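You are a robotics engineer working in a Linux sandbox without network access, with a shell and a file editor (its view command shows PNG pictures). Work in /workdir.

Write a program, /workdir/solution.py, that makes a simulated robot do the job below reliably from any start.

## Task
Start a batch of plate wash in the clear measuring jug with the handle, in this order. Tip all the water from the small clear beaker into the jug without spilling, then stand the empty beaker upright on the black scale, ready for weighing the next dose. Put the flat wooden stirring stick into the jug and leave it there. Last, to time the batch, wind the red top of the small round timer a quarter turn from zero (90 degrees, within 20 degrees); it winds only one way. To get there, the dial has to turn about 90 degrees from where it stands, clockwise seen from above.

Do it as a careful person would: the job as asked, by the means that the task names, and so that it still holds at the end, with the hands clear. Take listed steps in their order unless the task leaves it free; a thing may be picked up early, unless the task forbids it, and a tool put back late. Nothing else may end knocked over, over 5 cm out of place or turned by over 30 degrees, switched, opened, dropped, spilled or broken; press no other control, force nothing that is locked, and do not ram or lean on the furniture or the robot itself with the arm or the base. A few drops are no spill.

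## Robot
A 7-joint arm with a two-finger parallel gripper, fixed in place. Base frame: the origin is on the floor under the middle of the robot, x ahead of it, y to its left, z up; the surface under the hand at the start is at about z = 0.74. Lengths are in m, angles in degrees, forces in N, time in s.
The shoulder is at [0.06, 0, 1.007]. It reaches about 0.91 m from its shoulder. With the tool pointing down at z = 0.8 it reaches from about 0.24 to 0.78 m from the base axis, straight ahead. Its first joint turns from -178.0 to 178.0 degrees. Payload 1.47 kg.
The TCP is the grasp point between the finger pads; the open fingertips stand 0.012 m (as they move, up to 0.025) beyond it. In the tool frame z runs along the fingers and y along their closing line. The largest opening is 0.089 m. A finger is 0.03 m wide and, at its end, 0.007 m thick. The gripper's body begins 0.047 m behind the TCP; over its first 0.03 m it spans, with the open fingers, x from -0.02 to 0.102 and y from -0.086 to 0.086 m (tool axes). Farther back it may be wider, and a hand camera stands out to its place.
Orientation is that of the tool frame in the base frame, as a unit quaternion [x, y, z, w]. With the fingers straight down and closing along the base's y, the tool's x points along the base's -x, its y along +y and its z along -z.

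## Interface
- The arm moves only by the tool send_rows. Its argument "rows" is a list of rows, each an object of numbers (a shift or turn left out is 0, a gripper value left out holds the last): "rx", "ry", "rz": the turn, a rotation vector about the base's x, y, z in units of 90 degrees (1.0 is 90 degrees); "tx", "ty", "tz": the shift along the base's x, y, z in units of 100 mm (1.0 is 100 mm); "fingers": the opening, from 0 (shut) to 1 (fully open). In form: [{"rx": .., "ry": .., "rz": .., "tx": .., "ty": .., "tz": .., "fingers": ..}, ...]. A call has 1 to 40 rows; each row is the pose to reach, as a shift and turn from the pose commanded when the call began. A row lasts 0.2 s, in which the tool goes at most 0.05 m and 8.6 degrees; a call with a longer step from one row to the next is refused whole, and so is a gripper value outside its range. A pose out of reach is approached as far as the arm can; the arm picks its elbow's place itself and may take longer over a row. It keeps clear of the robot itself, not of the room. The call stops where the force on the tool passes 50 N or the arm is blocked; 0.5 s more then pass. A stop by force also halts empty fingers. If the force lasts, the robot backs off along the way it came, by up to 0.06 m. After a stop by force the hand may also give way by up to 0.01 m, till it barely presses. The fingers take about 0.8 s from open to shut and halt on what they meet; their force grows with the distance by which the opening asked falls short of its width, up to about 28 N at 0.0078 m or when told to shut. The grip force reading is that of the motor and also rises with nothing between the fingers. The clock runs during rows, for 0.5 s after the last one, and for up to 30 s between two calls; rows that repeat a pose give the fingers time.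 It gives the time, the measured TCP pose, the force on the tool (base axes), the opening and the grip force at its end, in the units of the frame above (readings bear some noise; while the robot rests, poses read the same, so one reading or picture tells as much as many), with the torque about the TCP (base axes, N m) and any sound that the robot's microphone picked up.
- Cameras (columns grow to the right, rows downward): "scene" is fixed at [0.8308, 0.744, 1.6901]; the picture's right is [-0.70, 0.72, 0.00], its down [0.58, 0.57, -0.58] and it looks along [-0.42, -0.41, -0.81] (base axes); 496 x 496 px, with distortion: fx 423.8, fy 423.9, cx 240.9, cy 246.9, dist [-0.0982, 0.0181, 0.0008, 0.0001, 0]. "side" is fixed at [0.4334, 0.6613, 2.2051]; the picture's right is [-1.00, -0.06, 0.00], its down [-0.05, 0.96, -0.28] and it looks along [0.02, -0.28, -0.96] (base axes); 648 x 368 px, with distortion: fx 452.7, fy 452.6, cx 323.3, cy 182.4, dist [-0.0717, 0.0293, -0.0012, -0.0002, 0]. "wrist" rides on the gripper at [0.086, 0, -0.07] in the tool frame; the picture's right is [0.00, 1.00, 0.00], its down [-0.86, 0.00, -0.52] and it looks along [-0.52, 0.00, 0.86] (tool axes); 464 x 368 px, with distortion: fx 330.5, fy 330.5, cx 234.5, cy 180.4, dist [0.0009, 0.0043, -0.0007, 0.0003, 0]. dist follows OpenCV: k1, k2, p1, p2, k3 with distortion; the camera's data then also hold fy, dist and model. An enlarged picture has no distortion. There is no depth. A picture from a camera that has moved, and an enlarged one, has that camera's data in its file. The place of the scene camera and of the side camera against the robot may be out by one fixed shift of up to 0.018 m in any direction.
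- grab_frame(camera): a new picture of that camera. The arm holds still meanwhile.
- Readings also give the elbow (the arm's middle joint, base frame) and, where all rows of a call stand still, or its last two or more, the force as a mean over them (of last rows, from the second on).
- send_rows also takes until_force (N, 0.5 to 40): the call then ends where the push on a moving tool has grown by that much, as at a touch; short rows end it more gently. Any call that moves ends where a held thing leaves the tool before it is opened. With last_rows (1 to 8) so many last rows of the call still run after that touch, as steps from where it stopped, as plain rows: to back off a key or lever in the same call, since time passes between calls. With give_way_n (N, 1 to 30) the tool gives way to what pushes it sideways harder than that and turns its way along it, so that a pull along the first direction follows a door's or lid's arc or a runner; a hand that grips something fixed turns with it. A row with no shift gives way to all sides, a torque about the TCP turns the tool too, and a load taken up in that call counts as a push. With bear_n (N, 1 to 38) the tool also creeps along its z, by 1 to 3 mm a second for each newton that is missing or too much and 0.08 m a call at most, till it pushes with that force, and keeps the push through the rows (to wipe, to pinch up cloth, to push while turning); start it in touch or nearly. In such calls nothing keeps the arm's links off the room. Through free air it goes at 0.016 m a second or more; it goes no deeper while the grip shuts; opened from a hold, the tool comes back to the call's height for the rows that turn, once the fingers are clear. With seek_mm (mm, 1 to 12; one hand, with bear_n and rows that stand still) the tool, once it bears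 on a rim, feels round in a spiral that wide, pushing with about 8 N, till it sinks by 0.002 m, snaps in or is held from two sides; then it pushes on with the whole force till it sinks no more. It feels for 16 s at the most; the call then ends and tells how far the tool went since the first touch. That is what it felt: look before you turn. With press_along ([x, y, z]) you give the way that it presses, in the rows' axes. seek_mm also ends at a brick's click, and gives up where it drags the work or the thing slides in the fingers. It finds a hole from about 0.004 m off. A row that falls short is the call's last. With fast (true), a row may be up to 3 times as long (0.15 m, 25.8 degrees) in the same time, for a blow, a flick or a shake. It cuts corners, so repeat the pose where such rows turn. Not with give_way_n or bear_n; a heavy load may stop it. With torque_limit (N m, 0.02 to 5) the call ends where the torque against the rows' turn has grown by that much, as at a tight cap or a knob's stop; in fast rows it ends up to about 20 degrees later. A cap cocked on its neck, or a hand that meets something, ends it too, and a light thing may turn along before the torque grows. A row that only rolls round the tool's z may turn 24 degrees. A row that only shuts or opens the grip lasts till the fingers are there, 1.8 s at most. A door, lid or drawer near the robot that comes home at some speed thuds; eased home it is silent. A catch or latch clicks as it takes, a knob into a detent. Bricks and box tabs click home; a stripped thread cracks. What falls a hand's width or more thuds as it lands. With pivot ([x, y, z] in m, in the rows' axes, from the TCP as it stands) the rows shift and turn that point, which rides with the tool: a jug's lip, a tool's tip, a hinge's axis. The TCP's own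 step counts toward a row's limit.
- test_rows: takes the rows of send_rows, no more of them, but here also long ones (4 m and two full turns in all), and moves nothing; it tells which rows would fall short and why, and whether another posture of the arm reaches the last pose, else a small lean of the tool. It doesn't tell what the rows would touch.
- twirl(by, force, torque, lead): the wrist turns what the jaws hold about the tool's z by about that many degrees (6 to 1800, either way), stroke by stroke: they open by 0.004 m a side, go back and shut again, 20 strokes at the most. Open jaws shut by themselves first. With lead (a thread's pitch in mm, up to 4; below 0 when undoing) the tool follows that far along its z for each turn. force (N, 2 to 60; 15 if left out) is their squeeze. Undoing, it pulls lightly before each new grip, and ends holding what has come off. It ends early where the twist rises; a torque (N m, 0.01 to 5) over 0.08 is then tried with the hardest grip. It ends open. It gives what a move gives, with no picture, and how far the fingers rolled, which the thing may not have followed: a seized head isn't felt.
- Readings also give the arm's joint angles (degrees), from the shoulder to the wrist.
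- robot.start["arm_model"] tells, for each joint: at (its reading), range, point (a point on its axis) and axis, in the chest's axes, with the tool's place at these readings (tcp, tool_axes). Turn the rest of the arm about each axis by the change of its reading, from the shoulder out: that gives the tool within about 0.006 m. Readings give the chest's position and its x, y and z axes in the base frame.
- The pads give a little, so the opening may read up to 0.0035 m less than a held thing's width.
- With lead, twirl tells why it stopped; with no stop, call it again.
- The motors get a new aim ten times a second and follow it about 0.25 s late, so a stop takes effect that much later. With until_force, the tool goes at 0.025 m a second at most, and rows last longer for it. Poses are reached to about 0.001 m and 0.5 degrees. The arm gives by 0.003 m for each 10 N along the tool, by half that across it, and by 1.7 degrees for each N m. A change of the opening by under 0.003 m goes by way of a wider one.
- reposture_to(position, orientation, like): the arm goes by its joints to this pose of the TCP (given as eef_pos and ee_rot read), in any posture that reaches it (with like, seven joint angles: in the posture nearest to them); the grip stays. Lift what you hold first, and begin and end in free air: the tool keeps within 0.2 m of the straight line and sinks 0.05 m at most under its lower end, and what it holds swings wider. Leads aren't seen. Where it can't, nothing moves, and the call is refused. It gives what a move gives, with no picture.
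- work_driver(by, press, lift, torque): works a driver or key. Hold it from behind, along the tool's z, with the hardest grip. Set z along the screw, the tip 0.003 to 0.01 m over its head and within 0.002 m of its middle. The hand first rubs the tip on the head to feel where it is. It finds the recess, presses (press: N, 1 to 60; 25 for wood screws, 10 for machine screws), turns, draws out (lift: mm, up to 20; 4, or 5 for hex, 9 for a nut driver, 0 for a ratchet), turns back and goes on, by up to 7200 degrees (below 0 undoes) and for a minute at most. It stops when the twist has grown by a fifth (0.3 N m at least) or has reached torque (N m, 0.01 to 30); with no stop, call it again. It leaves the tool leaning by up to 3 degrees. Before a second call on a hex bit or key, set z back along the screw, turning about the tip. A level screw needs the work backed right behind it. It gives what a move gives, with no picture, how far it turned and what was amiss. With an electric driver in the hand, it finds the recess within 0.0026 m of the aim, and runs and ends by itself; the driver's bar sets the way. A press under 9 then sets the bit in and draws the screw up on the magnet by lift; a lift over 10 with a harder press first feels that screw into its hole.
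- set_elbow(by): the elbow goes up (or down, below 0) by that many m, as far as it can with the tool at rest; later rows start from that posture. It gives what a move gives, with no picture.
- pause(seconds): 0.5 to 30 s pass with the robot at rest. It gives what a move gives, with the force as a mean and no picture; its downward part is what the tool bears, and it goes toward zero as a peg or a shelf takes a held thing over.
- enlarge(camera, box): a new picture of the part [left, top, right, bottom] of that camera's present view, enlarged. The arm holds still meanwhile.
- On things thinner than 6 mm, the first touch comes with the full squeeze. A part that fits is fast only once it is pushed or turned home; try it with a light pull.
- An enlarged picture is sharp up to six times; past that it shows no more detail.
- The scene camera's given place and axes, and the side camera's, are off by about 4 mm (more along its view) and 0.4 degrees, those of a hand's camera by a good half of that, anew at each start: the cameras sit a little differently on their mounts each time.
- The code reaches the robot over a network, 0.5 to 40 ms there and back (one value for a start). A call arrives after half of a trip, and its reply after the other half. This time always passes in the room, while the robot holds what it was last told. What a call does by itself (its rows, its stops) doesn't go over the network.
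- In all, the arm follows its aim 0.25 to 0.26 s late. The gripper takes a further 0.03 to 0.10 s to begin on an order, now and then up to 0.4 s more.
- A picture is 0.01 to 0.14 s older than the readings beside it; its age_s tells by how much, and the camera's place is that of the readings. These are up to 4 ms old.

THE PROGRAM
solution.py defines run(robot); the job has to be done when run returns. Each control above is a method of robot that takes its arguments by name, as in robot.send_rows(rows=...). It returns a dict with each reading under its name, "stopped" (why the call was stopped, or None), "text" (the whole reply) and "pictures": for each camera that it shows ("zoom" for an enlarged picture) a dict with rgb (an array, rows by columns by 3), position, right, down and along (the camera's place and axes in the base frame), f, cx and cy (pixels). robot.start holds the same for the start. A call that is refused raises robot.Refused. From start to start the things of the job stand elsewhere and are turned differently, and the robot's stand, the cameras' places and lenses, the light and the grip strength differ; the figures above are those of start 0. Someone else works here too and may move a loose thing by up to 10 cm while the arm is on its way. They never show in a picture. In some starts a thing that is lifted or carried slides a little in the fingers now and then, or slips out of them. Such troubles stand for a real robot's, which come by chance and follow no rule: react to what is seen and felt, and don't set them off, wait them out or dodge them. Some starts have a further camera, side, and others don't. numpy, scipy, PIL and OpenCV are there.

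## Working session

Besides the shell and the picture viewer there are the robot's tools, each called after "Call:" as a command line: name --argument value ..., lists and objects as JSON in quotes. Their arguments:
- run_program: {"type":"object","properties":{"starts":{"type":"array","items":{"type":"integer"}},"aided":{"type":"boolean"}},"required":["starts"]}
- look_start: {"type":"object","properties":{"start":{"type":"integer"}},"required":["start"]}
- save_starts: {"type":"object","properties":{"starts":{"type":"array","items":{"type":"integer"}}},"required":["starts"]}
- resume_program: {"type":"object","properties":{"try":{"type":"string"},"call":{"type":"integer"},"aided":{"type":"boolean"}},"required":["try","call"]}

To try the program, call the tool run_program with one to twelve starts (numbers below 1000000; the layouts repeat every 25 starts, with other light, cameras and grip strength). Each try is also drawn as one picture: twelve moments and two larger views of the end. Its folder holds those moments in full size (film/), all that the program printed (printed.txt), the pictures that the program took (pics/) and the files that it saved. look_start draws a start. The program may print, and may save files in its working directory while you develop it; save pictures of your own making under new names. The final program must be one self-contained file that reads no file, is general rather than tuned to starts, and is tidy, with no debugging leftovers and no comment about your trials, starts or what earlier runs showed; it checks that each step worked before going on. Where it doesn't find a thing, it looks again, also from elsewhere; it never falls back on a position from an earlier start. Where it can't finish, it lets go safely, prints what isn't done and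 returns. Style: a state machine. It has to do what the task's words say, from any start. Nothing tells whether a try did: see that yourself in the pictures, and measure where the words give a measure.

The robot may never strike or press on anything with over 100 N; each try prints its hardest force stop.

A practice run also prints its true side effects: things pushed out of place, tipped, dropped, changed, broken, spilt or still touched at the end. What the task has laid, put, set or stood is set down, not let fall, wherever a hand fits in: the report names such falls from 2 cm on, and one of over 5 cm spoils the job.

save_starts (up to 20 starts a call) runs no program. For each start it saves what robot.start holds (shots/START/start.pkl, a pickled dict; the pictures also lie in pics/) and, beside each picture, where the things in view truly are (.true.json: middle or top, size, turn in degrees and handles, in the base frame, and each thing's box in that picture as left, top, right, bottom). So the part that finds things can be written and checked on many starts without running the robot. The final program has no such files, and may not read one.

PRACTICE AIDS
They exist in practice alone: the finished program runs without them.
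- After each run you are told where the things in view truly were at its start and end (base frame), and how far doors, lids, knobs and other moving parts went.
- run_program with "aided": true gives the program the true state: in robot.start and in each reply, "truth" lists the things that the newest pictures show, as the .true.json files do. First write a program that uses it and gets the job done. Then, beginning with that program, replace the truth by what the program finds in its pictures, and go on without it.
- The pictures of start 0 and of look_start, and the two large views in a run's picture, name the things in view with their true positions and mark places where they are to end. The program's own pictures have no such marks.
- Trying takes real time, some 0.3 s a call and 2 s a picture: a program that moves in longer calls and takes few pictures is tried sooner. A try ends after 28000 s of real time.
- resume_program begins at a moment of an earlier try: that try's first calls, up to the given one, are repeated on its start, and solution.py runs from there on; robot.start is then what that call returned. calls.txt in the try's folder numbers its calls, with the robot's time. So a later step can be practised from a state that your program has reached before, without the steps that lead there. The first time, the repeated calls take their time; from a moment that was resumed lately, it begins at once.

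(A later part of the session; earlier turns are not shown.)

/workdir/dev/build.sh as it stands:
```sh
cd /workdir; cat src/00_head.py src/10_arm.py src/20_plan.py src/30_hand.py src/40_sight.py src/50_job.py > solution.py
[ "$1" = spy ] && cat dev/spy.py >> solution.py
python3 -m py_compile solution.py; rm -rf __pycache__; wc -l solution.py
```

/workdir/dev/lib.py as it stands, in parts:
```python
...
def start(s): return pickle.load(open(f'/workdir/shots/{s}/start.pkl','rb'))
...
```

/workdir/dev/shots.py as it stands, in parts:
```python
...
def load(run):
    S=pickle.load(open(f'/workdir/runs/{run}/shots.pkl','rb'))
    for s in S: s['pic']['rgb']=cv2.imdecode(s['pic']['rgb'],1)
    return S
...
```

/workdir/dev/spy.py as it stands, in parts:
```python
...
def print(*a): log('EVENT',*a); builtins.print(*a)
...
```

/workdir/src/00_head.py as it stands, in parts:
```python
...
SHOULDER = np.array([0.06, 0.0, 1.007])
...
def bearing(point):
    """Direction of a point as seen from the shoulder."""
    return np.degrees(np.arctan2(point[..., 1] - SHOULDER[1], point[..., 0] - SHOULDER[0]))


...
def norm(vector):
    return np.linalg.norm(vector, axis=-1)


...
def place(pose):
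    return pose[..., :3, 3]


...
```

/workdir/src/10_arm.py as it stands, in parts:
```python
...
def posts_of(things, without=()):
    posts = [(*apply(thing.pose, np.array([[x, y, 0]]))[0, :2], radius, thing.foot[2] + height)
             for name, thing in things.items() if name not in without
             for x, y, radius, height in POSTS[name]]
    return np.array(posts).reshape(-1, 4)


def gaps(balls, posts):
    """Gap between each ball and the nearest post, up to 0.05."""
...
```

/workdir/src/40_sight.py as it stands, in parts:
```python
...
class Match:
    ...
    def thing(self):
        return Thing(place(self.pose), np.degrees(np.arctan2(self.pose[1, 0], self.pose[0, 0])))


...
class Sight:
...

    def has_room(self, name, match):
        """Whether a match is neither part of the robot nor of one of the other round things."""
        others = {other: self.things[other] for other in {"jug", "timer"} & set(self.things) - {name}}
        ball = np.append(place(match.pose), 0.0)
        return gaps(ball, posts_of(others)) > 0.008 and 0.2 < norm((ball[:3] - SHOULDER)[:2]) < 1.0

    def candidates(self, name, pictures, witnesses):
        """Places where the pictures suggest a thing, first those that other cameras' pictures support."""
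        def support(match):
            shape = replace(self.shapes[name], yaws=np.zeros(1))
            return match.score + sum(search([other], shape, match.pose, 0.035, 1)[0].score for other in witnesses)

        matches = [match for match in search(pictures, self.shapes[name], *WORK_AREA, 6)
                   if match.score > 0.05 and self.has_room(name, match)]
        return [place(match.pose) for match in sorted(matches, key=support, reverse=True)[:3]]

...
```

```bash
cd /workdir && python3 - <<'EOF'
p='src/40_sight.py'
s=open(p).read()
old=s[s.index("    def has_room"):s.index("    def candidates")]
new='''    def has_room(self, name, match):
        """Whether a match lies on the table before the robot, and not inside another round thing."""
        point = place(match.pose)
        others = {other: self.things[other] for other in {"jug", "timer"} & set(self.things) - {name}}
        return (0.22 < norm((point - SHOULDER)[:2]) < 1.0 and abs(bearing(point)) < 105
                and gaps(np.append(point, 0.0), posts_of(others)) > 0.008)

'''
s=s.replace(old,new)
open(p,'w').write(s)
EOF
python3 - <<'EOF'
import pickle,glob,json,numpy as np
for i in range(40):
    s=pickle.load(open(f'/workdir/shots/{i}/start.pkl','rb'))
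    t=json.load(open(f'/workdir/shots/{i}/pics/000_scene.true.json'))
    z=[it['foot_top_z'] for it in t['things'] if 'foot_top_z' in it]
    print(i,s['chest position'],s['eef_pos'],z,list(s['pictures']),[it['size'] for it in t['things'] if it['name'] in('lab beaker',)])
EOF
```

```text
0 [0.0001, 0.0, 1.0071] [0.3843, 0.258, 1.2262] [[0.74, 0.835], [0.74, 0.885], [0.74, 0.745]] ['scene', 'wrist', 'side'] [[0.075, 0.071, 0.095]]
1 [0.0001, 0.0001, 1.007] [0.2009, 0.3361, 1.2429] [[0.74, 0.835], [0.74, 0.885], [0.74, 0.745]] ['scene', 'wrist', 'side'] [[0.075, 0.071, 0.095]]
2 [-0.0002, -0.0001, 1.0069] [0.3908, -0.0252, 1.1834] [[0.74, 0.835], [0.74, 0.885], [0.74, 0.745]] ['scene', 'wrist', 'side'] [[0.075, 0.071, 0.095]]
3 [-0.0, 0.0, 1.0071] [0.4236, -0.1859, 1.2074] [[0.74, 0.835], [0.74, 0.885], [0.74, 0.745]] ['scene', 'wrist', 'side'] [[0.075, 0.071, 0.095]]
4 [-0.0001, -0.0, 1.0069] [0.3194, 0.0251, 1.1815] [[0.74, 0.835], [0.74, 0.885], [0.74, 0.745]] ['scene', 'wrist', 'side'] [[0.075, 0.071, 0.095]]
5 [-0.0, 0.0002, 1.007] [0.3529, 0.1697, 1.235] [[0.74, 0.835], [0.74, 0.885], [0.74, 0.745]] ['scene', 'wrist', 'side'] [[0.075, 0.071, 0.095]]
6 [0.0, -0.0002, 1.0071] [0.3892, 0.0426, 1.1858] [[0.74, 0.835], [0.74, 0.885], [0.74, 0.745]] ['scene', 'wrist', 'side'] [[0.075, 0.071, 0.095]]
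7 [0.0, 0.0001, 1.007] [0.3204, -0.0093, 1.2545] [[0.74, 0.835], [0.74, 0.885], [0.74, 0.745]] ['scene', 'wrist', 'side'] [[0.075, 0.071, 0.095]]
8 [-0.0, -0.0, 1.0072] [0.2909, 0.294, 1.1834] [[0.74, 0.835], [0.74, 0.885], [0.74, 0.745]] ['scene', 'wrist', 'side'] [[0.075, 0.071, 0.095]]
9 [-0.0001, -0.0001, 1.0071] [0.3693, -0.1214, 1.2149] [[0.74, 0.835], [0.74, 0.885], [0.74, 0.745]] ['scene', 'wrist', 'side'] [[0.075, 0.071, 0.095]]
10 [-0.0001, 0.0, 1.0069] [0.3038, 0.1012, 1.1891] [[0.74, 0.835], [0.74, 0.885], [0.74, 0.745], [0.74, 0.774]] ['scene', 'wrist', 'side'] [[0.075, 0.071, 0.095]]
11 [-0.0001, 0.0, 1.0069] [0.4119, 0.0972, 1.2477] [[0.74, 0.835], [0.74, 0.885], [0.74, 0.745]] ['scene', 'wrist', 'side'] [[0.075, 0.071, 0.095]]
12 [-0.0, 0.0001, 1.0072] [0.3904, -0.0321, 1.2089] [[0.74, 0.835], [0.74, 0.885], [0.74, 0.745]] ['scene', 'wrist', 'side'] [[0.075, 0.071, 0.095]]
13 [-0.0, -0.0, 1.0069] [0.3604, 0.29, 1.1642] [[0.74, 0.835], [0.74, 0.885], [0.74, 0.745]] ['scene', 'wrist', 'side'] [[0.075, 0.071, 0.095]]
14 [-0.0002, -0.0001, 1.007] [0.3204, 0.0158, 1.2327] [[0.74, 0.835], [0.74, 0.885], [0.74, 0.745]] ['scene', 'wrist', 'side'] [[0.075, 0.071, 0.095]]
15 [-0.0002, -0.0, 1.0071] [0.3206, 0.0134, 1.2457] [[0.74, 0.835], [0.74, 0.885], [0.74, 0.745]] ['scene', 'wrist', 'side'] [[0.075, 0.071, 0.095]]
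16 [0.0001, 0.0002, 1.0068] [0.3451, 0.1851, 1.2515] [[0.74, 0.835], [0.74, 0.885], [0.74, 0.745]] ['scene', 'wrist', 'side'] [[0.075, 0.071, 0.095]]
17 [-0.0, -0.0003, 1.0069] [0.3041, 0.1008, 1.1598] [[0.74, 0.835], [0.74, 0.885], [0.74, 0.745]] ['scene', 'wrist', 'side'] [[0.075, 0.071, 0.095]]
18 [-0.0003, 0.0001, 1.007] [0.2299, 0.3724, 1.1955] [[0.74, 0.835], [0.74, 0.885], [0.74, 0.745]] ['scene', 'wrist', 'side'] [[0.075, 0.071, 0.095]]
19 [0.0, -0.0, 1.007] [0.2612, 0.382, 1.2388] [[0.74, 0.835], [0.74, 0.885], [0.74, 0.745]] ['scene', 'wrist', 'side'] [[0.075, 0.071, 0.095]]
20 [-0.0, 0.0002, 1.007] [0.2759, 0.2778, 1.2598] [[0.74, 0.835], [0.74, 0.885], [0.74, 0.745]] ['scene', 'wrist', 'side'] [[0.075, 0.071, 0.095]]
21 [0.0001, -0.0001, 1.0072] [0.3732, 0.0058, 1.1874] [[0.74, 0.835], [0.74, 0.885], [0.74, 0.745]] ['scene', 'wrist', 'side'] [[0.075, 0.071, 0.095]]
22 [0.0001, 0.0001, 1.007] [0.4008, 0.2313, 1.2215] [[0.74, 0.835], [0.74, 0.885], [0.74, 0.745]] ['scene', 'wrist', 'side'] [[0.075, 0.071, 0.095]]
23 [0.0002, 0.0001, 1.0071] [0.3657, 0.0895, 1.1707] [[0.74, 0.835], [0.74, 0.885], [0.74, 0.745]] ['scene', 'wrist', 'side'] [[0.075, 0.071, 0.095]]
24 [-0.0002, -0.0001, 1.007] [0.3047, 0.0988, 1.1969] [[0.74, 0.835], [0.74, 0.885], [0.74, 0.745]] ['scene', 'wrist', 'side'] [[0.075, 0.071, 0.095]]
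25 [0.0001, 0.0, 1.007] [0.0753, 0.363, 1.238] [[0.74, 0.835], [0.74, 0.885], [0.74, 0.745]] ['scene', 'wrist', 'side'] [[0.075, 0.071, 0.095]]
26 [0.0, 0.0001, 1.0071] [0.3812, -0.2116, 1.1697] [[0.74, 0.835], [0.74, 0.885], [0.74, 0.745]] ['scene', 'wrist', 'side'] [[0.075, 0.071, 0.095]]
27 [-0.0, -0.0001, 1.007] [0.3879, 0.0531, 1.1637] [[0.74, 0.835], [0.74, 0.885], [0.74, 0.745]] ['scene', 'wrist', 'side'] [[0.075, 0.071, 0.095]]
28 [0.0001, 0.0002, 1.0071] [0.3044, 0.0999, 1.1675] [[0.74, 0.835], [0.74, 0.885], [0.74, 0.745]] ['scene', 'wrist', 'side'] [[0.075, 0.071, 0.095]]
29 [-0.0001, 0.0, 1.0069] [0.3812, -0.1977, 1.2411] [[0.74, 0.835], [0.74, 0.885], [0.74, 0.745]] ['scene', 'wrist', 'side'] [[0.075, 0.071, 0.095]]
30 [0.0, 0.0, 1.0071] [0.3646, -0.143, 1.2455] [[0.74, 0.835], [0.74, 0.885], [0.74, 0.745]] ['scene', 'wrist', 'side'] [[0.075, 0.071, 0.095]]
31 [-0.0001, 0.0001, 1.0071] [0.3525, 0.1704, 1.2474] [[0.74, 0.835], [0.74, 0.885], [0.74, 0.745]] ['scene', 'wrist', 'side'] [[0.075, 0.071, 0.095]]
32 [0.0001, 0.0001, 1.0069] [0.3855, 0.2766, 1.1877] [[0.74, 0.835], [0.74, 0.885], [0.74, 0.745]] ['scene', 'wrist', 'side'] [[0.075, 0.071, 0.095]]
33 [0.0001, -0.0, 1.007] [0.3662, 0.2856, 1.1703] [[0.74, 0.835], [0.74, 0.885], [0.74, 0.745]] ['scene', 'wrist', 'side'] [[0.075, 0.071, 0.095]]
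34 [-0.0, 0.0001, 1.007] [0.2893, 0.264, 1.2202] [[0.74, 0.835], [0.74, 0.885], [0.74, 0.745]] ['scene', 'wrist', 'side'] [[0.075, 0.071, 0.095]]
35 [0.0001, -0.0, 1.007] [0.1447, 0.335, 1.2426] [[0.74, 0.835], [0.74, 0.885], [0.74, 0.745]] ['scene', 'wrist', 'side'] [[0.075, 0.071, 0.095]]
36 [-0.0, -0.0001, 1.0071] [0.2973, 0.2455, 1.2188] [[0.74, 0.835], [0.74, 0.885], [0.74, 0.745]] ['scene', 'wrist', 'side'] [[0.075, 0.071, 0.095]]
37 [0.0001, 0.0, 1.0071] [0.3765, 0.1092, 1.1613] [[0.74, 0.835], [0.74, 0.885], [0.74, 0.745]] ['scene', 'wrist', 'side'] [[0.075, 0.071, 0.095]]
38 [-0.0002, 0.0003, 1.0071] [0.3869, -0.1199, 1.2355] [[0.74, 0.835], [0.74, 0.885], [0.74, 0.745]] ['scene', 'wrist', 'side'] [[0.075, 0.071, 0.095]]
39 [0.0001, -0.0, 1.007] [0.2582, 0.2942, 1.2347] [[0.74, 0.835], [0.74, 0.885], [0.74, 0.745]] ['scene', 'wrist', 'side'] [[0.075, 0.071, 0.095]]
```

```bash
cd /workdir && sh dev/build.sh spy && cat dev/faults.py >> solution.py && python3 -m py_compile solution.py && rm -rf __pycache__
```

```text
1524 solution.py
```

Call:
run_program --starts '[21,22,23,24]' --aided true

```text
start 21: the program ran to its end; ended at 550 s after 256 calls; force stops 0; side effects: none; picture: runs/026_start21/film.png
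truly, at the start (base frame, m): lab beaker middle [0.44, 0.059, 0.787], turned 47.0 degrees; measuring jug middle [0.787, 0.435, 0.812], turned -9.0 degrees; bench scale pan top [0.829, 0.0, 0.758], turned -90.0 degrees; stirring stick middle [0.421, 0.233, 0.742], turned -56.0 degrees; dial middle [0.592, -0.295, 0.788], turned to 0.0 degrees (shut 0.0, open 355.0)
truly, at the end (base frame, m): lab beaker middle [0.827, 0.002, 0.805], turned 0.0 degrees; measuring jug middle [0.787, 0.435, 0.812], turned -9.0 degrees; bench scale pan top [0.829, 0.0, 0.758], turned -90.0 degrees; stirring stick middle [0.795, 0.424, 0.857], turned 147.0 degrees; dial middle [0.597, -0.298, 0.788], turned to 85.1 degrees (shut 0.0, open 355.0); timer middle [0.597, -0.298, 0.757], turned 167.0 degrees; bench scale tare button middle [0.725, -0.055, 0.759], slid to -0.0 (shut 0.0, open 0.002); large printing plate middle [0.856, -0.525, 0.74], turned -90.0 degrees; plate cleaner cap middle [1.031, -0.25, 0.971], turned -75.0 degrees; bench scale middle [0.811, 0.0, 0.749], turned -90.0 degrees
truly, parts that move: dial turns from 0 (shut) to 355 (open) degrees: 0 at the start, 0 to 85.6 on the way, 85.1 at the end; bench scale tare button slides from 0 (shut) to 2 (open) mm: -0 at the start, -0 to -0 on the way, -0 at the end; plate cleaner flip lid turns from 0 (shut) to 140 (open) degrees: 125 at the start, 125 to 125 on the way, 125 at the end
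FAULT belief beaker
take_beaker: the beaker has moved
FAULT pour
pour: injected
FAULT pour
pour: injected
FAULT jug belief
FAULT stand
stand: injected
FAULT stand
stand: injected
FAULT scale belief
FAULT check
check_beaker: injected
FAULT put
put_stick: injected
FAULT inside
put_stick: injected
FAULT jug belief 2
FAULT belief timer
wind: the timer has moved
The job is done.

start 22: the program ran to its end; ended at 575 s after 278 calls; force stops 0; side effects: none; picture: runs/026_start22/film.png
truly, at the start (base frame, m): lab beaker middle [0.635, 0.208, 0.787], turned -171.0 degrees; measuring jug middle [0.757, 0.398, 0.812], turned 69.0 degrees; bench scale pan top [0.818, 0.04, 0.758], turned -90.0 degrees; stirring stick middle [0.492, 0.171, 0.742], turned -127.0 degrees; dial middle [0.435, -0.081, 0.788], turned to 0.0 degrees (shut 0.0, open 355.0)
truly, at the end (base frame, m): lab beaker middle [0.817, 0.04, 0.805], turned 69.0 degrees; measuring jug middle [0.757, 0.398, 0.812], turned 69.0 degrees; bench scale pan top [0.818, 0.04, 0.758], turned -90.0 degrees; stirring stick middle [0.774, 0.4, 0.848], turned -145.0 degrees; dial middle [0.436, -0.082, 0.788], turned to 88.4 degrees (shut 0.0, open 355.0); timer middle [0.436, -0.082, 0.757], turned -75.0 degrees; bench scale tare button middle [0.714, -0.015, 0.759], slid to -0.0 (shut 0.0, open 0.002)
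truly, parts that move: dial turns from 0 (shut) to 355 (open) degrees: 0 at the start, 0 to 89.1 on the way, 88.4 at the end; bench scale tare button slides from 0 (shut) to 2 (open) mm: -0 at the start, -0 to -0 on the way, -0 at the end; plate cleaner flip lid turns from 0 (shut) to 140 (open) degrees: 125 at the start, 125 to 125 on the way, 125 at the end
FAULT belief beaker
take_beaker: the beaker has moved
FAULT pour
pour: injected
FAULT pour
pour: injected
FAULT jug belief
FAULT stand
stand: injected
FAULT stand
stand: injected
MOVED 84 lab beaker [0.634, 0.208, 0.787] [0.727, 0.201, 0.787] -170.0 -169.0 0
FAULT scale belief
FAULT check
check_beaker: injected
MOVED 127 lab beaker [0.819, 0.04, 0.805] [0.808, 0.022, 0.805] 118.0 127.0 0
take_beaker: a move ended early (stopped in row 11: the held thing left the tool; the commanded pose is now the measured one)
FAULT put
put_stick: injected
FAULT inside
put_stick: injected
MOVED 197 stirring stick [0.492, 0.17, 0.862] [0.492, 0.171, 0.742] -127.0 -127.0 0
FAULT jug belief 2
FAULT belief timer
wind: the timer has moved
The job is done.

start 23: the program ran to its end; ended at 554 s after 259 calls; force stops 0; side effects: none; picture: runs/026_start23/film.png
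truly, at the start (base frame, m): lab beaker middle [0.555, 0.072, 0.787], turned -81.0 degrees; measuring jug middle [0.603, 0.355, 0.812], turned -49.0 degrees; bench scale pan top [0.768, 0.072, 0.758], turned -90.0 degrees; stirring stick middle [0.468, 0.182, 0.742], turned 11.0 degrees; dial middle [0.592, -0.125, 0.788], turned to 0.0 degrees (shut 0.0, open 355.0)
truly, at the end (base frame, m): lab beaker middle [0.768, 0.071, 0.805], turned 153.0 degrees; measuring jug middle [0.603, 0.355, 0.812], turned -49.0 degrees; stirring stick middle [0.62, 0.362, 0.849], turned -9.0 degrees; dial middle [0.596, -0.126, 0.788], turned to 84.7 degrees (shut 0.0, open 355.0); timer middle [0.596, -0.126, 0.757], turned -127.0 degrees; bench scale tare button middle [0.664, 0.017, 0.759], slid to -0.0 (shut 0.0, open 0.002); bench scale middle [0.75, 0.072, 0.749], turned -90.0 degrees; plate cleaner cap middle [0.97, -0.178, 0.971], turned -75.0 degrees; plate cleaner flip lid middle [0.999, -0.17, 0.994], turned to 125.0 degrees (shut 0.0, open 140.0); plate cleaner bottle middle [0.97, -0.178, 0.858], turned -75.0 degrees
truly, parts that move: dial turns from 0 (shut) to 355 (open) degrees: 0 at the start, 0 to 85.6 on the way, 84.7 at the end; bench scale tare button slides from 0 (shut) to 2 (open) mm: -0 at the start, -0 to -0 on the way, -0 at the end; plate cleaner flip lid turns from 0 (shut) to 140 (open) degrees: 125 at the start, 125 to 125 on the way, 125 at the end
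FAULT belief beaker
take_beaker: the beaker has moved
FAULT pour
pour: injected
FAULT pour
pour: injected
FAULT jug belief
FAULT stand
stand: injected
FAULT stand
stand: injected
FAULT scale belief
FAULT check
check_beaker: injected
FAULT put
put_stick: injected
FAULT inside
put_stick: injected
FAULT jug belief 2
FAULT belief timer
wind: the timer has moved
The job is done.

start 24: the program ran to its end; ended at 556 s after 254 calls; force stops 0; side effects: none; picture: runs/026_start24/film.png
truly, at the start (base frame, m): lab beaker middle [0.466, 0.073, 0.787], turned -149.0 degrees; measuring jug middle [0.602, 0.359, 0.812], turned 173.0 degrees; bench scale pan top [0.749, -0.05, 0.758], turned -90.0 degrees; stirring stick middle [0.659, 0.214, 0.742], turned -165.0 degrees; dial middle [0.476, -0.08, 0.788], turned to 0.0 degrees (shut 0.0, open 355.0)
truly, at the end (base frame, m): lab beaker middle [0.747, -0.048, 0.805], turned -50.0 degrees; measuring jug middle [0.602, 0.359, 0.812], turned 173.0 degrees; bench scale pan top [0.749, -0.05, 0.758], turned -90.0 degrees; stirring stick middle [0.614, 0.384, 0.848], turned 93.0 degrees; dial middle [0.478, -0.078, 0.788], turned to 83.1 degrees (shut 0.0, open 355.0); timer middle [0.478, -0.078, 0.757], turned -177.0 degrees; bench scale tare button middle [0.645, -0.105, 0.759], slid to -0.0 (shut 0.0, open 0.002); bench scale middle [0.731, -0.05, 0.749], turned -90.0 degrees
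truly, parts that move: dial turns from 0 (shut) to 355 (open) degrees: 0 at the start, 0 to 83.9 on the way, 83.1 at the end; bench scale tare button slides from 0 (shut) to 2 (open) mm: -0 at the start, -0 to -0 on the way, -0 at the end; plate cleaner flip lid turns from 0 (shut) to 140 (open) degrees: 125 at the start, 125 to 125 on the way, 125 at the end
FAULT belief beaker
take_beaker: the beaker has moved
FAULT pour
pour: injected
FAULT pour
pour: injected
FAULT jug belief
FAULT stand
stand: injected
FAULT stand
stand: injected
FAULT scale belief
FAULT check
check_beaker: injected
FAULT put
put_stick: injected
FAULT inside
put_stick: injected
FAULT jug belief 2
FAULT belief timer
wind: the timer has moved
The job is done.
```

```bash
cd /workdir && sh dev/build.sh && python3 - <<'EOF'
import ast,re,collections
s=open('solution.py').read()
t=ast.parse(s)
names=collections.Counter(re.findall(r'[A-Za-z_]\w*',s))
for n in ast.walk(t):
    if isinstance(n,(ast.FunctionDef,ast.ClassDef)) and names[n.name]<2: print('unused def',n.name)
    if isinstance(n,ast.Name) and isinstance(n.ctx,ast.Store) and names[n.id]<2: print('unused name',n.id,n.lineno)
    if isinstance(n,ast.alias) and names[(n.asname or n.name)]<2: print('unused import',n.name)
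# unused locals/args per function
for f in ast.walk(t):
    if isinstance(f,ast.FunctionDef):
        st={n.id for n in ast.walk(f) if isinstance(n,ast.Name) and isinstance(n.ctx,ast.Store)}|{a.arg for a in f.args.args}
        ld={n.id for n in ast.walk(f) if isinstance(n,ast.Name) and isinstance(n.ctx,ast.Load)}
        u=st-ld-{'_','self'}
        if u: print(f.name,u)
L=[len(l) for l in s.splitlines()]
print(max(L),sum(l>100 for l in L),sum(l>110 for l in L),sum(l>120 for l in L))
EOF
python3 -m pyflakes solution.py 2>&1 | head; python3 -m pycodestyle --max-line-length=120 solution.py 2>&1 | head
```

```text
1443 solution.py
117 93 16 0
python3.13: No module named pyflakes
python3.13: No module named pycodestyle
```

Call:
run_program --starts '[1000,1001,1002,1003,1004,1005,1006,1007,1008,1009,1010,1011]'

```text
start 1000: the program ran to its end; ended at 319 s after 138 calls; force stops 0; side effects: none; picture: runs/027_start1000/film.png
truly, at the start (base frame, m): lab beaker middle [0.588, 0.216, 0.787], turned 56.0 degrees; measuring jug middle [0.393, 0.672, 0.812], turned -179.0 degrees; bench scale pan top [0.718, 0.369, 0.758], turned -45.0 degrees; stirring stick middle [0.509, 0.358, 0.742], turned -136.0 degrees; dial middle [0.647, 0.005, 0.788], turned to 0.0 degrees (shut 0.0, open 355.0)
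truly, at the end (base frame, m): lab beaker middle [0.718, 0.367, 0.805], turned 148.0 degrees; measuring jug middle [0.392, 0.672, 0.812], turned -179.0 degrees; bench scale pan top [0.718, 0.369, 0.758], turned -45.0 degrees; stirring stick middle [0.389, 0.652, 0.857], turned -136.0 degrees; dial middle [0.65, 0.005, 0.788], turned to 88.3 degrees (shut 0.0, open 355.0); timer middle [0.65, 0.005, 0.757], turned 18.0 degrees; bench scale tare button middle [0.683, 0.256, 0.759], slid to -0.0 (shut 0.0, open 0.002); bench scale middle [0.705, 0.356, 0.749], turned -45.0 degrees
truly, parts that move: dial turns from 0 (shut) to 355 (open) degrees: 0 at the start, 0 to 89.6 on the way, 88.3 at the end; bench scale tare button slides from 0 (shut) to 2 (open) mm: -0 at the start, -0 to -0 on the way, -0 at the end; plate cleaner flip lid turns from 0 (shut) to 140 (open) degrees: 125 at the start, 125 to 125 on the way, 125 at the end
take_stick: the stick is not seen where it was
The job is done.

start 1001: the program ran to its end; ended at 268 s after 114 calls; force stops 0; side effects: none; picture: runs/027_start1001/film.png
truly, at the start (base frame, m): lab beaker middle [0.505, 0.009, 0.787], turned 110.0 degrees; measuring jug middle [0.723, 0.421, 0.812], turned -8.0 degrees; bench scale pan top [0.768, 0.02, 0.758], turned -90.0 degrees; stirring stick middle [0.493, 0.238, 0.742], turned 27.0 degrees; dial middle [0.744, -0.14, 0.788], turned to 0.0 degrees (shut 0.0, open 355.0)
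truly, at the end (base frame, m): lab beaker middle [0.769, 0.022, 0.805], turned 155.0 degrees; measuring jug middle [0.723, 0.421, 0.812], turned -8.0 degrees; bench scale pan top [0.768, 0.02, 0.758], turned -90.0 degrees; stirring stick middle [0.73, 0.438, 0.849], turned 34.0 degrees; dial middle [0.746, -0.141, 0.788], turned to 89.2 degrees (shut 0.0, open 355.0); timer middle [0.746, -0.141, 0.757], turned -84.0 degrees; bench scale tare button middle [0.664, -0.035, 0.759], slid to -0.0 (shut 0.0, open 0.002); plate cleaner cap middle [0.97, -0.23, 0.971], turned -75.0 degrees; bench scale middle [0.75, 0.02, 0.749], turned -90.0 degrees; plate cleaner flip lid middle [0.999, -0.222, 0.994], turned to 125.0 degrees (shut 0.0, open 140.0); plate cleaner bottle middle [0.97, -0.23, 0.858], turned -75.0 degrees
truly, parts that move: dial turns from 0 (shut) to 355 (open) degrees: 0 at the start, 0 to 89.9 on the way, 89.2 at the end; plate cleaner flip lid turns from 0 (shut) to 140 (open) degrees: 125 at the start, 125 to 125 on the way, 125 at the end; bench scale tare button slides from 0 (shut) to 2 (open) mm: -0 at the start, -0 to -0 on the way, -0 at the end
The job is done.

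start 1002: the program ran to its end; ended at 272 s after 116 calls; force stops 0; side effects: none; picture: runs/027_start1002/film.png
truly, at the start (base frame, m): lab beaker middle [0.525, 0.022, 0.787], turned -14.0 degrees; measuring jug middle [0.803, 0.302, 0.812], turned -43.0 degrees; bench scale pan top [0.721, 0.0, 0.758], turned -90.0 degrees; stirring stick middle [0.419, 0.196, 0.742], turned 76.0 degrees; dial middle [0.439, -0.28, 0.788], turned to 0.0 degrees (shut 0.0, open 355.0)
truly, at the end (base frame, m): lab beaker middle [0.721, 0.002, 0.805], turned -123.0 degrees; measuring jug middle [0.803, 0.302, 0.812], turned -43.0 degrees; bench scale pan top [0.721, 0.0, 0.758], turned -90.0 degrees; stirring stick middle [0.818, 0.32, 0.849], turned 20.0 degrees; dial middle [0.441, -0.283, 0.788], turned to 87.1 degrees (shut 0.0, open 355.0); timer middle [0.441, -0.283, 0.757], turned 126.0 degrees; bench scale tare button middle [0.617, -0.055, 0.759], slid to -0.0 (shut 0.0, open 0.002)
truly, parts that move: dial turns from 0 (shut) to 355 (open) degrees: 0 at the start, 0 to 87.9 on the way, 87.1 at the end; plate cleaner flip lid turns from 0 (shut) to 140 (open) degrees: 125 at the start, 125 to 125 on the way, 125 at the end; bench scale tare button slides from 0 (shut) to 2 (open) mm: -0 at the start, -0 to -0 on the way, -0 at the end
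The job is done.

start 1003: the program ran to its end; ended at 319 s after 140 calls; force stops 0; side effects: none; picture: runs/027_start1003/film.png
truly, at the start (base frame, m): lab beaker middle [0.824, 0.142, 0.787], turned 121.0 degrees; measuring jug middle [0.69, 0.325, 0.812], turned 15.0 degrees; bench scale pan top [0.844, -0.05, 0.758], turned -90.0 degrees; stirring stick middle [0.407, 0.068, 0.742], turned -116.0 degrees; dial middle [0.654, 0.083, 0.788], turned to 0.0 degrees (shut 0.0, open 355.0)
truly, at the end (base frame, m): lab beaker middle [0.844, -0.05, 0.805], turned 130.0 degrees; measuring jug middle [0.69, 0.325, 0.812], turned 15.0 degrees; bench scale pan top [0.844, -0.05, 0.758], turned -90.0 degrees; stirring stick middle [0.687, 0.345, 0.848], turned -112.0 degrees; dial middle [0.655, 0.084, 0.788], turned to 89.5 degrees (shut 0.0, open 355.0); timer middle [0.655, 0.084, 0.757], turned -140.0 degrees; bench scale tare button middle [0.74, -0.105, 0.759], slid to -0.0 (shut 0.0, open 0.002); bench scale middle [0.826, -0.05, 0.749], turned -90.0 degrees
truly, parts that move: dial turns from 0 (shut) to 355 (open) degrees: 0 at the start, 0 to 90.5 on the way, 89.5 at the end; bench scale tare button slides from 0 (shut) to 2 (open) mm: -0 at the start, -0 to -0 on the way, -0 at the end
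take_stick: a move ended early (stopped in row 9: the held thing left the tool; the commanded pose is now the measured one)
The job is done.

start 1004: the program ran to its end; ended at 366 s after 164 calls; force stops 0; side effects: none; picture: runs/027_start1004/film.png
truly, at the start (base frame, m): lab beaker middle [0.522, 0.105, 0.787], turned -166.0 degrees; measuring jug middle [0.575, 0.281, 0.812], turned 143.0 degrees; bench scale pan top [0.678, -0.05, 0.758], turned -90.0 degrees; stirring stick middle [0.415, -0.005, 0.742], turned -73.0 degrees; dial middle [0.446, -0.28, 0.788], turned to 0.0 degrees (shut 0.0, open 355.0)
truly, at the end (base frame, m): lab beaker middle [0.679, -0.051, 0.805], turned 121.0 degrees; measuring jug middle [0.575, 0.281, 0.812], turned 143.0 degrees; bench scale pan top [0.678, -0.05, 0.758], turned -90.0 degrees; stirring stick middle [0.614, 0.276, 0.849], turned 9.0 degrees; dial middle [0.449, -0.281, 0.788], turned to 87.9 degrees (shut 0.0, open 355.0); timer middle [0.449, -0.281, 0.757], turned -57.0 degrees; bench scale tare button middle [0.574, -0.105, 0.759], slid to -0.0 (shut 0.0, open 0.002); bench scale middle [0.66, -0.05, 0.749], turned -90.0 degrees; plate cleaner cap middle [0.88, -0.3, 0.971], turned -75.0 degrees
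truly, parts that move: dial turns from 0 (shut) to 355 (open) degrees: 0 at the start, 0 to 89.1 on the way, 87.9 at the end; plate cleaner flip lid turns from 0 (shut) to 140 (open) degrees: 125 at the start, 125 to 125 on the way, 125 at the end; bench scale tare button slides from 0 (shut) to 2 (open) mm: -0 at the start, -0 to -0 on the way, -0 at the end
take_beaker: a move ended early (stopped in row 9: the held thing left the tool; the commanded pose is now the measured one)
take_stick: a move ended early (stopped in row 9: the held thing left the tool; the commanded pose is now the measured one)
The job is done.

start 1005: the program ran to its end; ended at 793 s after 546 calls; force stops 0; side effects: beaker tipped; spilled 119 ml or g; beaker was dropped, not set down; something was spilt; picture: runs/027_start1005/film.png
truly, at the start (base frame, m): lab beaker middle [0.43, 0.008, 0.787], turned 98.0 degrees; measuring jug middle [0.603, 0.232, 0.812], turned -73.0 degrees; bench scale pan top [0.62, 0.0, 0.758], turned -90.0 degrees; stirring stick middle [0.408, 0.298, 0.742], turned 63.0 degrees; dial middle [0.373, -0.243, 0.788], turned to 0.0 degrees (shut 0.0, open 355.0); timer middle [0.373, -0.243, 0.757], turned -48.0 degrees; bench scale tare button middle [0.516, -0.055, 0.759], slid to -0.0 (shut 0.0, open 0.002)
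truly, at the end (base frame, m): lab beaker middle [0.382, 0.171, 0.773], turned -45.0 degrees; measuring jug middle [0.603, 0.232, 0.812], turned -73.0 degrees; bench scale pan top [0.62, 0.0, 0.758], turned -90.0 degrees; stirring stick middle [0.408, 0.298, 0.742], turned 63.0 degrees; dial middle [0.373, -0.243, 0.788], turned to 0.0 degrees (shut 0.0, open 355.0); plate cleaner flip lid middle [0.851, -0.242, 0.994], turned to 125.0 degrees (shut 0.0, open 140.0); plate cleaner cap middle [0.822, -0.25, 0.971], turned -75.0 degrees; plate cleaner bottle middle [0.822, -0.25, 0.858], turned -75.0 degrees; bench scale middle [0.602, 0.0, 0.749], turned -90.0 degrees
truly, parts that move: dial turns from 0 (shut) to 355 (open) degrees: 0 at the start, 0 to 0 on the way, 0 at the end; bench scale tare button slides from 0 (shut) to 2 (open) mm: -0 at the start, -0 to -0 on the way, -0 at the end; plate cleaner flip lid turns from 0 (shut) to 140 (open) degrees: 125 at the start, 125 to 125 on the way, 125 at the end
take_beaker: a move ended early (stopped in row 13: the held thing left the tool; the commanded pose is now the measured one)
take_beaker: the beaker was not found
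take_beaker: the beaker was not found
take_beaker: the beaker was not found
take_beaker: the beaker was not found
take_beaker: the beaker was not found
take_beaker: the beaker was not found
Not done: tipping the water into the jug; standing the beaker on the scale; putting the stick into the jug; winding the timer

start 1006: the program ran to its end; ended at 272 s after 118 calls; force stops 0; side effects: none; picture: runs/027_start1006/film.png
truly, at the start (base frame, m): lab beaker middle [0.496, 0.231, 0.787], turned -165.0 degrees; measuring jug middle [0.728, 0.471, 0.812], turned 105.0 degrees; bench scale pan top [0.818, 0.123, 0.758], turned -90.0 degrees; stirring stick middle [0.498, 0.427, 0.742], turned 124.0 degrees; dial middle [0.645, -0.143, 0.788], turned to 0.0 degrees (shut 0.0, open 355.0)
truly, at the end (base frame, m): lab beaker middle [0.819, 0.126, 0.805], turned -106.0 degrees; measuring jug middle [0.728, 0.472, 0.812], turned 104.0 degrees; bench scale pan top [0.818, 0.123, 0.758], turned -90.0 degrees; stirring stick middle [0.724, 0.483, 0.857], turned -84.0 degrees; dial middle [0.647, -0.145, 0.788], turned to 90.4 degrees (shut 0.0, open 355.0); timer middle [0.647, -0.145, 0.757], turned -77.0 degrees; bench scale tare button middle [0.714, 0.068, 0.759], slid to -0.0 (shut 0.0, open 0.002); plate cleaner cap middle [1.02, -0.127, 0.971], turned -75.0 degrees; bench scale middle [0.8, 0.123, 0.749], turned -90.0 degrees; plate cleaner flip lid middle [1.049, -0.12, 0.994], turned to 125.0 degrees (shut 0.0, open 140.0); plate cleaner bottle middle [1.02, -0.127, 0.858], turned -75.0 degrees
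truly, parts that move: dial turns from 0 (shut) to 355 (open) degrees: 0 at the start, 0 to 91 on the way, 90.4 at the end; bench scale tare button slides from 0 (shut) to 2 (open) mm: -0 at the start, -0 to -0 on the way, -0 at the end; plate cleaner flip lid turns from 0 (shut) to 140 (open) degrees: 125 at the start, 125 to 125 on the way, 125 at the end
The job is done.

start 1007: the program ran to its end; ended at 279 s after 117 calls; force stops 0; side effects: none; picture: runs/027_start1007/film.png
truly, at the start (base frame, m): lab beaker middle [0.498, 0.143, 0.787], turned 80.0 degrees; measuring jug middle [0.77, 0.462, 0.812], turned 112.0 degrees; bench scale pan top [0.687, 0.0, 0.758], turned -90.0 degrees; stirring stick middle [0.575, 0.412, 0.742], turned 85.0 degrees; dial middle [0.392, -0.074, 0.788], turned to 0.0 degrees (shut 0.0, open 355.0)
truly, at the end (base frame, m): lab beaker middle [0.686, -0.002, 0.805], turned 97.0 degrees; measuring jug middle [0.77, 0.461, 0.812], turned 111.0 degrees; bench scale pan top [0.687, 0.0, 0.758], turned -90.0 degrees; stirring stick middle [0.762, 0.424, 0.857], turned 72.0 degrees; dial middle [0.394, -0.075, 0.788], turned to 91.0 degrees (shut 0.0, open 355.0); timer middle [0.394, -0.075, 0.757], turned 88.0 degrees; bench scale tare button middle [0.583, -0.055, 0.759], slid to -0.0 (shut 0.0, open 0.002); bench scale middle [0.669, 0.0, 0.749], turned -90.0 degrees
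truly, parts that move: dial turns from 0 (shut) to 355 (open) degrees: 0 at the start, 0 to 92 on the way, 91 at the end; plate cleaner flip lid turns from 0 (shut) to 140 (open) degrees: 125 at the start, 125 to 125 on the way, 125 at the end; bench scale tare button slides from 0 (shut) to 2 (open) mm: -0 at the start, -0 to -0 on the way, -0 at the end
The job is done.

start 1008: the program ran to its end; ended at 276 s after 116 calls; force stops 0; side effects: none; picture: runs/027_start1008/film.png
truly, at the start (base frame, m): lab beaker middle [0.585, 0.045, 0.787], turned -120.0 degrees; measuring jug middle [0.914, 0.202, 0.812], turned 152.0 degrees; bench scale pan top [0.768, -0.109, 0.758], turned -90.0 degrees; stirring stick middle [0.41, 0.31, 0.742], turned -46.0 degrees; dial middle [0.649, -0.33, 0.788], turned to 0.0 degrees (shut 0.0, open 355.0)
truly, at the end (base frame, m): lab beaker middle [0.769, -0.108, 0.805], turned -155.0 degrees; measuring jug middle [0.913, 0.202, 0.812], turned 151.0 degrees; bench scale pan top [0.768, -0.109, 0.758], turned -90.0 degrees; stirring stick middle [0.918, 0.221, 0.849], turned -72.0 degrees; dial middle [0.651, -0.331, 0.788], turned to 90.3 degrees (shut 0.0, open 355.0); timer middle [0.651, -0.331, 0.757], turned -13.0 degrees; bench scale tare button middle [0.664, -0.164, 0.759], slid to -0.0 (shut 0.0, open 0.002); plate cleaner cap middle [0.97, -0.359, 0.971], turned -75.0 degrees; bench scale middle [0.75, -0.109, 0.749], turned -90.0 degrees; plate cleaner flip lid middle [0.999, -0.351, 0.994], turned to 125.0 degrees (shut 0.0, open 140.0); plate cleaner bottle middle [0.97, -0.359, 0.858], turned -75.0 degrees; large printing plate middle [0.856, -0.575, 0.74], turned -90.0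 degrees
truly, parts that move: dial turns from 0 (shut) to 355 (open) degrees: 0 at the start, 0 to 91 on the way, 90.3 at the end; bench scale tare button slides from 0 (shut) to 2 (open) mm: -0 at the start, -0 to -0 on the way, -0 at the end; plate cleaner flip lid turns from 0 (shut) to 140 (open) degrees: 125 at the start, 125 to 125 on the way, 125 at the end
The job is done.

start 1009: the program ran to its end; ended at 270 s after 115 calls; force stops 0; side effects: none; picture: runs/027_start1009/film.png
truly, at the start (base frame, m): lab beaker middle [0.527, -0.026, 0.787], turned 3.0 degrees; measuring jug middle [0.67, 0.366, 0.812], turned 14.0 degrees; bench scale pan top [0.768, 0.118, 0.758], turned -90.0 degrees; stirring stick middle [0.406, 0.311, 0.742], turned -29.0 degrees; dial middle [0.387, 0.122, 0.788], turned to 0.0 degrees (shut 0.0, open 355.0); timer middle [0.387, 0.122, 0.757], turned 98.0 degrees
truly, at the end (base frame, m): lab beaker middle [0.771, 0.117, 0.805], turned 132.0 degrees; measuring jug middle [0.67, 0.366, 0.812], turned 14.0 degrees; bench scale pan top [0.768, 0.118, 0.758], turned -90.0 degrees; stirring stick middle [0.683, 0.358, 0.849], turned -10.0 degrees; dial middle [0.388, 0.121, 0.788], turned to 91.5 degrees (shut 0.0, open 355.0); timer middle [0.388, 0.121, 0.757], turned 99.0 degrees; bench scale tare button middle [0.664, 0.063, 0.759], slid to -0.0 (shut 0.0, open 0.002); bench scale middle [0.75, 0.118, 0.749], turned -90.0 degrees
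truly, parts that move: dial turns from 0 (shut) to 355 (open) degrees: 0 at the start, 0 to 92.3 on the way, 91.5 at the end; bench scale tare button slides from 0 (shut) to 2 (open) mm: -0 at the start, -0 to -0 on the way, -0 at the end; plate cleaner flip lid turns from 0 (shut) to 140 (open) degrees: 125 at the start, 125 to 125 on the way, 125 at the end
The job is done.

start 1010: the program ran to its end; ended at 310 s after 133 calls; force stops 0; side effects: none; picture: runs/027_start1010/film.png
truly, at the start (base frame, m): lab beaker middle [0.147, 0.488, 0.787], turned 89.0 degrees; measuring jug middle [0.28, 0.6, 0.812], turned -133.0 degrees; bench scale pan top [0.554, 0.532, 0.758], turned -45.0 degrees; stirring stick middle [0.2, 0.763, 0.742], turned -133.0 degrees; dial middle [0.311, 0.228, 0.788], turned to 0.0 degrees (shut 0.0, open 355.0)
truly, at the end (base frame, m): lab beaker middle [0.554, 0.533, 0.805], turned 162.0 degrees; measuring jug middle [0.28, 0.6, 0.812], turned -132.0 degrees; bench scale pan top [0.554, 0.532, 0.758], turned -45.0 degrees; stirring stick middle [0.263, 0.615, 0.848], turned 172.0 degrees; dial middle [0.312, 0.228, 0.788], turned to 90.4 degrees (shut 0.0, open 355.0); timer middle [0.312, 0.228, 0.757], turned -136.0 degrees; bench scale tare button middle [0.52, 0.42, 0.759], slid to -0.0 (shut 0.0, open 0.002); bench scale middle [0.541, 0.519, 0.749], turned -45.0 degrees
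truly, parts that move: dial turns from 0 (shut) to 355 (open) degrees: 0 at the start, 0 to 91.4 on the way, 90.4 at the end; bench scale tare button slides from 0 (shut) to 2 (open) mm: -0 at the start, -0 to -0 on the way, -0 at the end
take_stick: the stick has moved
The job is done.

start 1011: the program ran to its end; ended at 276 s after 117 calls; force stops 0; side effects: none; picture: runs/027_start1011/film.png
truly, at the start (base frame, m): lab beaker middle [0.384, 0.107, 0.787], turned 165.0 degrees; measuring jug middle [0.637, 0.412, 0.812], turned 12.0 degrees; bench scale pan top [0.628, 0.0, 0.758], turned -90.0 degrees; stirring stick middle [0.395, 0.334, 0.742], turned -69.0 degrees; dial middle [0.406, -0.063, 0.788], turned to 0.0 degrees (shut 0.0, open 355.0)
truly, at the end (base frame, m): lab beaker middle [0.63, 0.001, 0.805], turned -135.0 degrees; measuring jug middle [0.637, 0.412, 0.812], turned 12.0 degrees; stirring stick middle [0.63, 0.435, 0.849], turned -105.0 degrees; dial middle [0.406, -0.063, 0.788], turned to 90.2 degrees (shut 0.0, open 355.0); timer middle [0.406, -0.063, 0.757], turned 135.0 degrees; bench scale tare button middle [0.524, -0.055, 0.759], slid to -0.0 (shut 0.0, open 0.002); bench scale middle [0.61, 0.0, 0.749], turned -90.0 degrees
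truly, parts that move: dial turns from 0 (shut) to 355 (open) degrees: 0 at the start, 0 to 91.2 on the way, 90.2 at the end; plate cleaner flip lid turns from 0 (shut) to 140 (open) degrees: 125 at the start, 125 to 125 on the way, 125 at the end; bench scale tare button slides from 0 (shut) to 2 (open) mm: -0 at the start, -0 to -0 on the way, -0 at the end
The job is done.
```

View /workdir/runs/027_start1005/film.png

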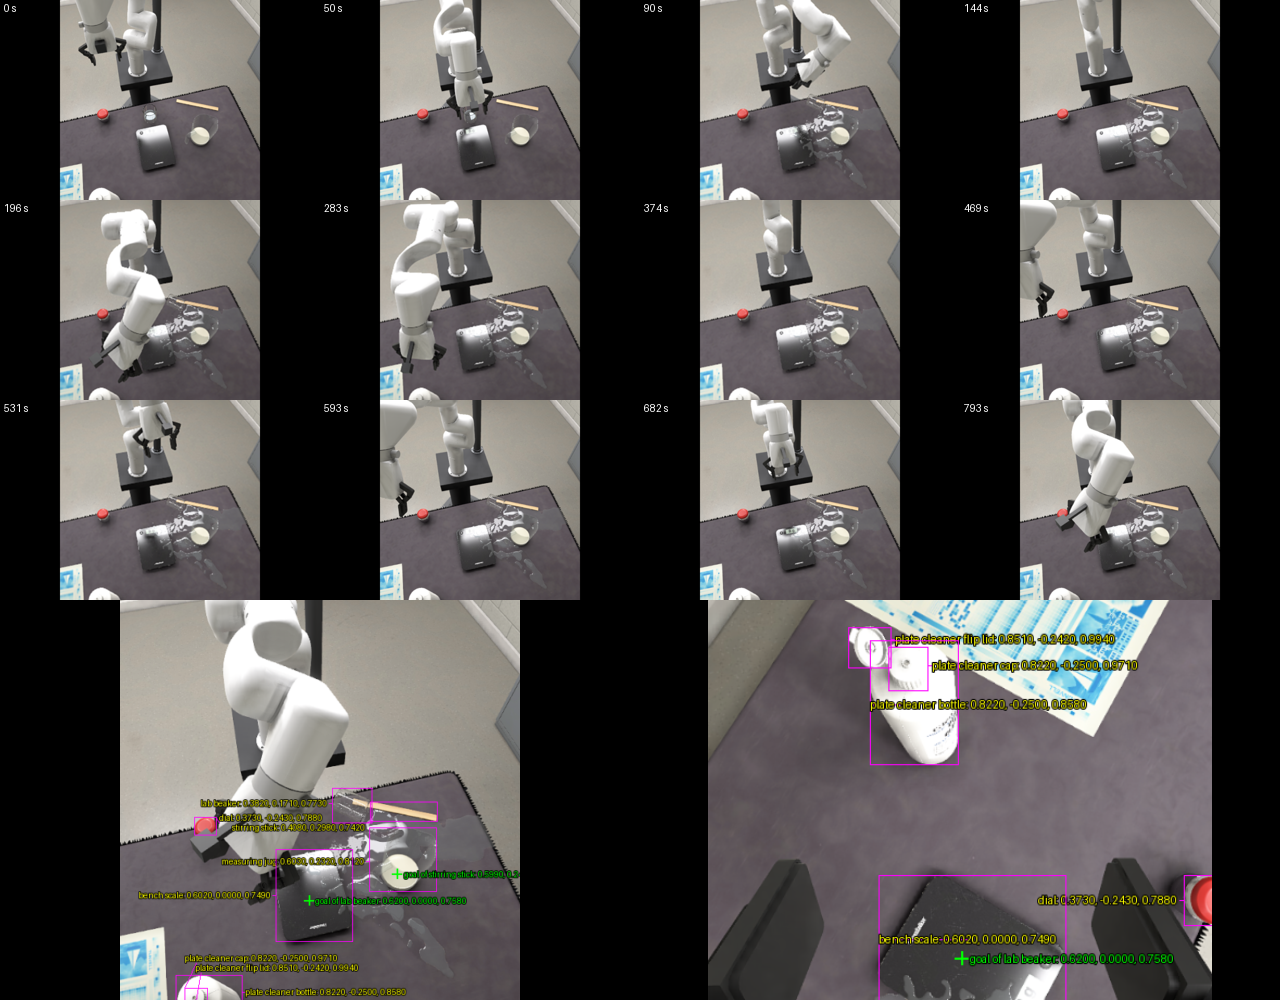

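```bash
cd /workdir && ls runs/027_start1005 runs/027_start1005/film; head -45 runs/027_start1005/calls.txt | cut -c1-260; sed -n 36,58p runs/019_start5/log.txt | cut -c1-260
```

```text
runs/027_start1005:
calls.txt
film
film.png
pics
printed.txt
solution.py

runs/027_start1005/film:
00_0s.png
01_50s.png
02_90s.png
03_144s.png
04_196s.png
05_283s.png
06_374s.png
07_469s.png
08_531s.png
09_593s.png
10_682s.png
11_793s.png
1 0.8 s send_rows
2 3.1 s reposture_to
3 5.3 s reposture_to
4 5.3 s grab_frame
5 7.5 s reposture_to
6 7.5 s grab_frame
7 9.7 s reposture_to
8 9.7 s grab_frame
9 12.0 s reposture_to
10 12.0 s grab_frame
11 12.7 s grab_frame
12 12.7 s grab_frame
13 15.9 s reposture_to
14 16.0 s grab_frame
15 16.0 s grab_frame
16 16.1 s grab_frame
17 27.0 s reposture_to
18 29.6 s reposture_to
19 29.6 s grab_frame
20 30.5 s grab_frame
21 30.5 s grab_frame
22 47.3 s reposture_to
23 47.3 s grab_frame
24 50.1 s grab_frame
25 50.1 s grab_frame
26 55.5 s reposture_to
27 55.5 s grab_frame
28 67.1 s reposture_to
29 67.1 s grab_frame
30 72.8 s send_rows
31 72.9 s grab_frame
32 76.7 s send_rows
33 76.7 s grab_frame
34 78.7 s send_rows
35 81.8 s send_rows
36 84.3 s pause
37 85.5 s send_rows
38 87.0 s send_rows
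39 89.1 s send_rows
40 90.3 s send_rows
41 91.6 s send_rows
42 93.5 s reposture_to
43 93.5 s grab_frame
44 96.0 s reposture_to
45 96.0 s grab_frame
STATE take_beaker
   32 repos 63.5 [0.409, -0.0257, 1.0677] [0.1, -0.4, 0.9] [-0.03, 0.0, 0.0] 0.0889 0.0 [-22, -31, 0, 134, 28, 76, -90] likeerr 0  
        search s 0.32 seen 1.00 q 0.57 d 1 | s 0.02 seen 0.88 q 0.27 d 131
     > take_beaker/find beaker/spot beaker [0, 1, 0] 142 0.2s
     > take_beaker/take_beaker cost 0.88 5.2s
   34 repos 70.2 [0.4212, -0.0261, 1.0003] [1.1, -0.6, -0.1] [0.01, -0.01, -0.03] 0.0889 0.1 [-33, -14, 0, 135, 47, 83, -126] likeerr 1  
     > take_beaker/close_in beaker/track beaker s 0.32 seen 1.00 q 0.57 [-1, 2, 0] 127 0.2s
   36 send_ 76.0 [0.4206, -0.0241, 0.8745] [0.3, -0.9, -0.4] [0.0, -0.01, -0.01] 0.0889 0.1 [-31, 0, 1, 143, 52, 68, -141]   
     > take_beaker/close_in beaker/track beaker s 0.36 seen 1.00 q 0.61 [0, 1, 0] 82 0.2s
   38 send_ 79.7 [0.428, 0.0045, 0.809] [-0.7, 1.5, -0.2] [0.02, 0.01, 0.05] 0.0889 0.1 [-28, 9, 4, 144, 61, 59, -149]   
     > take_beaker/close_in beaker/track beaker s 0.18 seen 0.59 q 0.55 [-3, 0, 0] 112 0.2s
   40 send_ 81.5 [0.4282, 0.0044, 0.8093] [0.04, 0.19, -0.02] [-0.01, 0.04, 0.0] 0.0698 27.5 [-28, 9, 4, 144, 61, 59, -148]   
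   41 send_ 85.4 [0.4276, 0.0031, 0.9923] [0.4, 0.1, 0.2] [-0.02, 0.02, -0.01] 0.0 12.2 [-28, -16, 1, 138, 50, 79, -124]  stopped in row 14: the held thing left the tool; the commanded pose is now the measured one 
EVENT MOVED 41 lab beaker [0.43, 0.008, 0.787] [0.503, -0.004, 0.792] 98.0 90.0 88
EVENT take_beaker: a move ended early (stopped in row 14: the held thing left the tool; the commanded pose is now the measured one)
STATE recover
   42 pause 87.9 [0.4276, 0.0032, 0.9923] [0.07, -0.07, 0.05] [0.0, 0.0, -0.01] 0.0 20.3 [-28, -16, 1, 138, 50, 79, -124]   
   43 send_ 89.0 [0.4277, 0.0028, 1.0] [-0.7, 1.0, 0.2] [0.01, 0.0, -0.02] 0.0 20.3 [-28, -16, 1, 138, 49, 80, -123]   
   44 send_ 90.1 [0.4277, 0.0027, 1.0] [0.15, 0.17, 0.07] [-0.02, -0.01, -0.01] 0.028 0.1 [-28, -16, 1, 138, 49, 80, -123]   
   45 send_ 92.2 [0.4181, -0.0354, 1.0525] [-0.4, -0.6, 0.6] [0.0, -0.02, -0.01] 0.028 0.1 [-31, -17, -4, 130, 45, 90, -120]   
   46 send_ 93.3 [0.4181, -0.035, 1.0524] [0.15, 0.02, 0.31] [0.01, 0.02, -0.05] 0.028 0.0 [-31, -17, -4, 130, 45, 90, -120]   
   47 send_ 94.7 [0.4181, -0.035, 1.0524] [-0.03, -0.09, -0.11] [0.01, 0.0, -0.01] 0.0887 0.0 [-31, -17, -4, 130, 45, 90, -120]   
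STATE take_beaker
```

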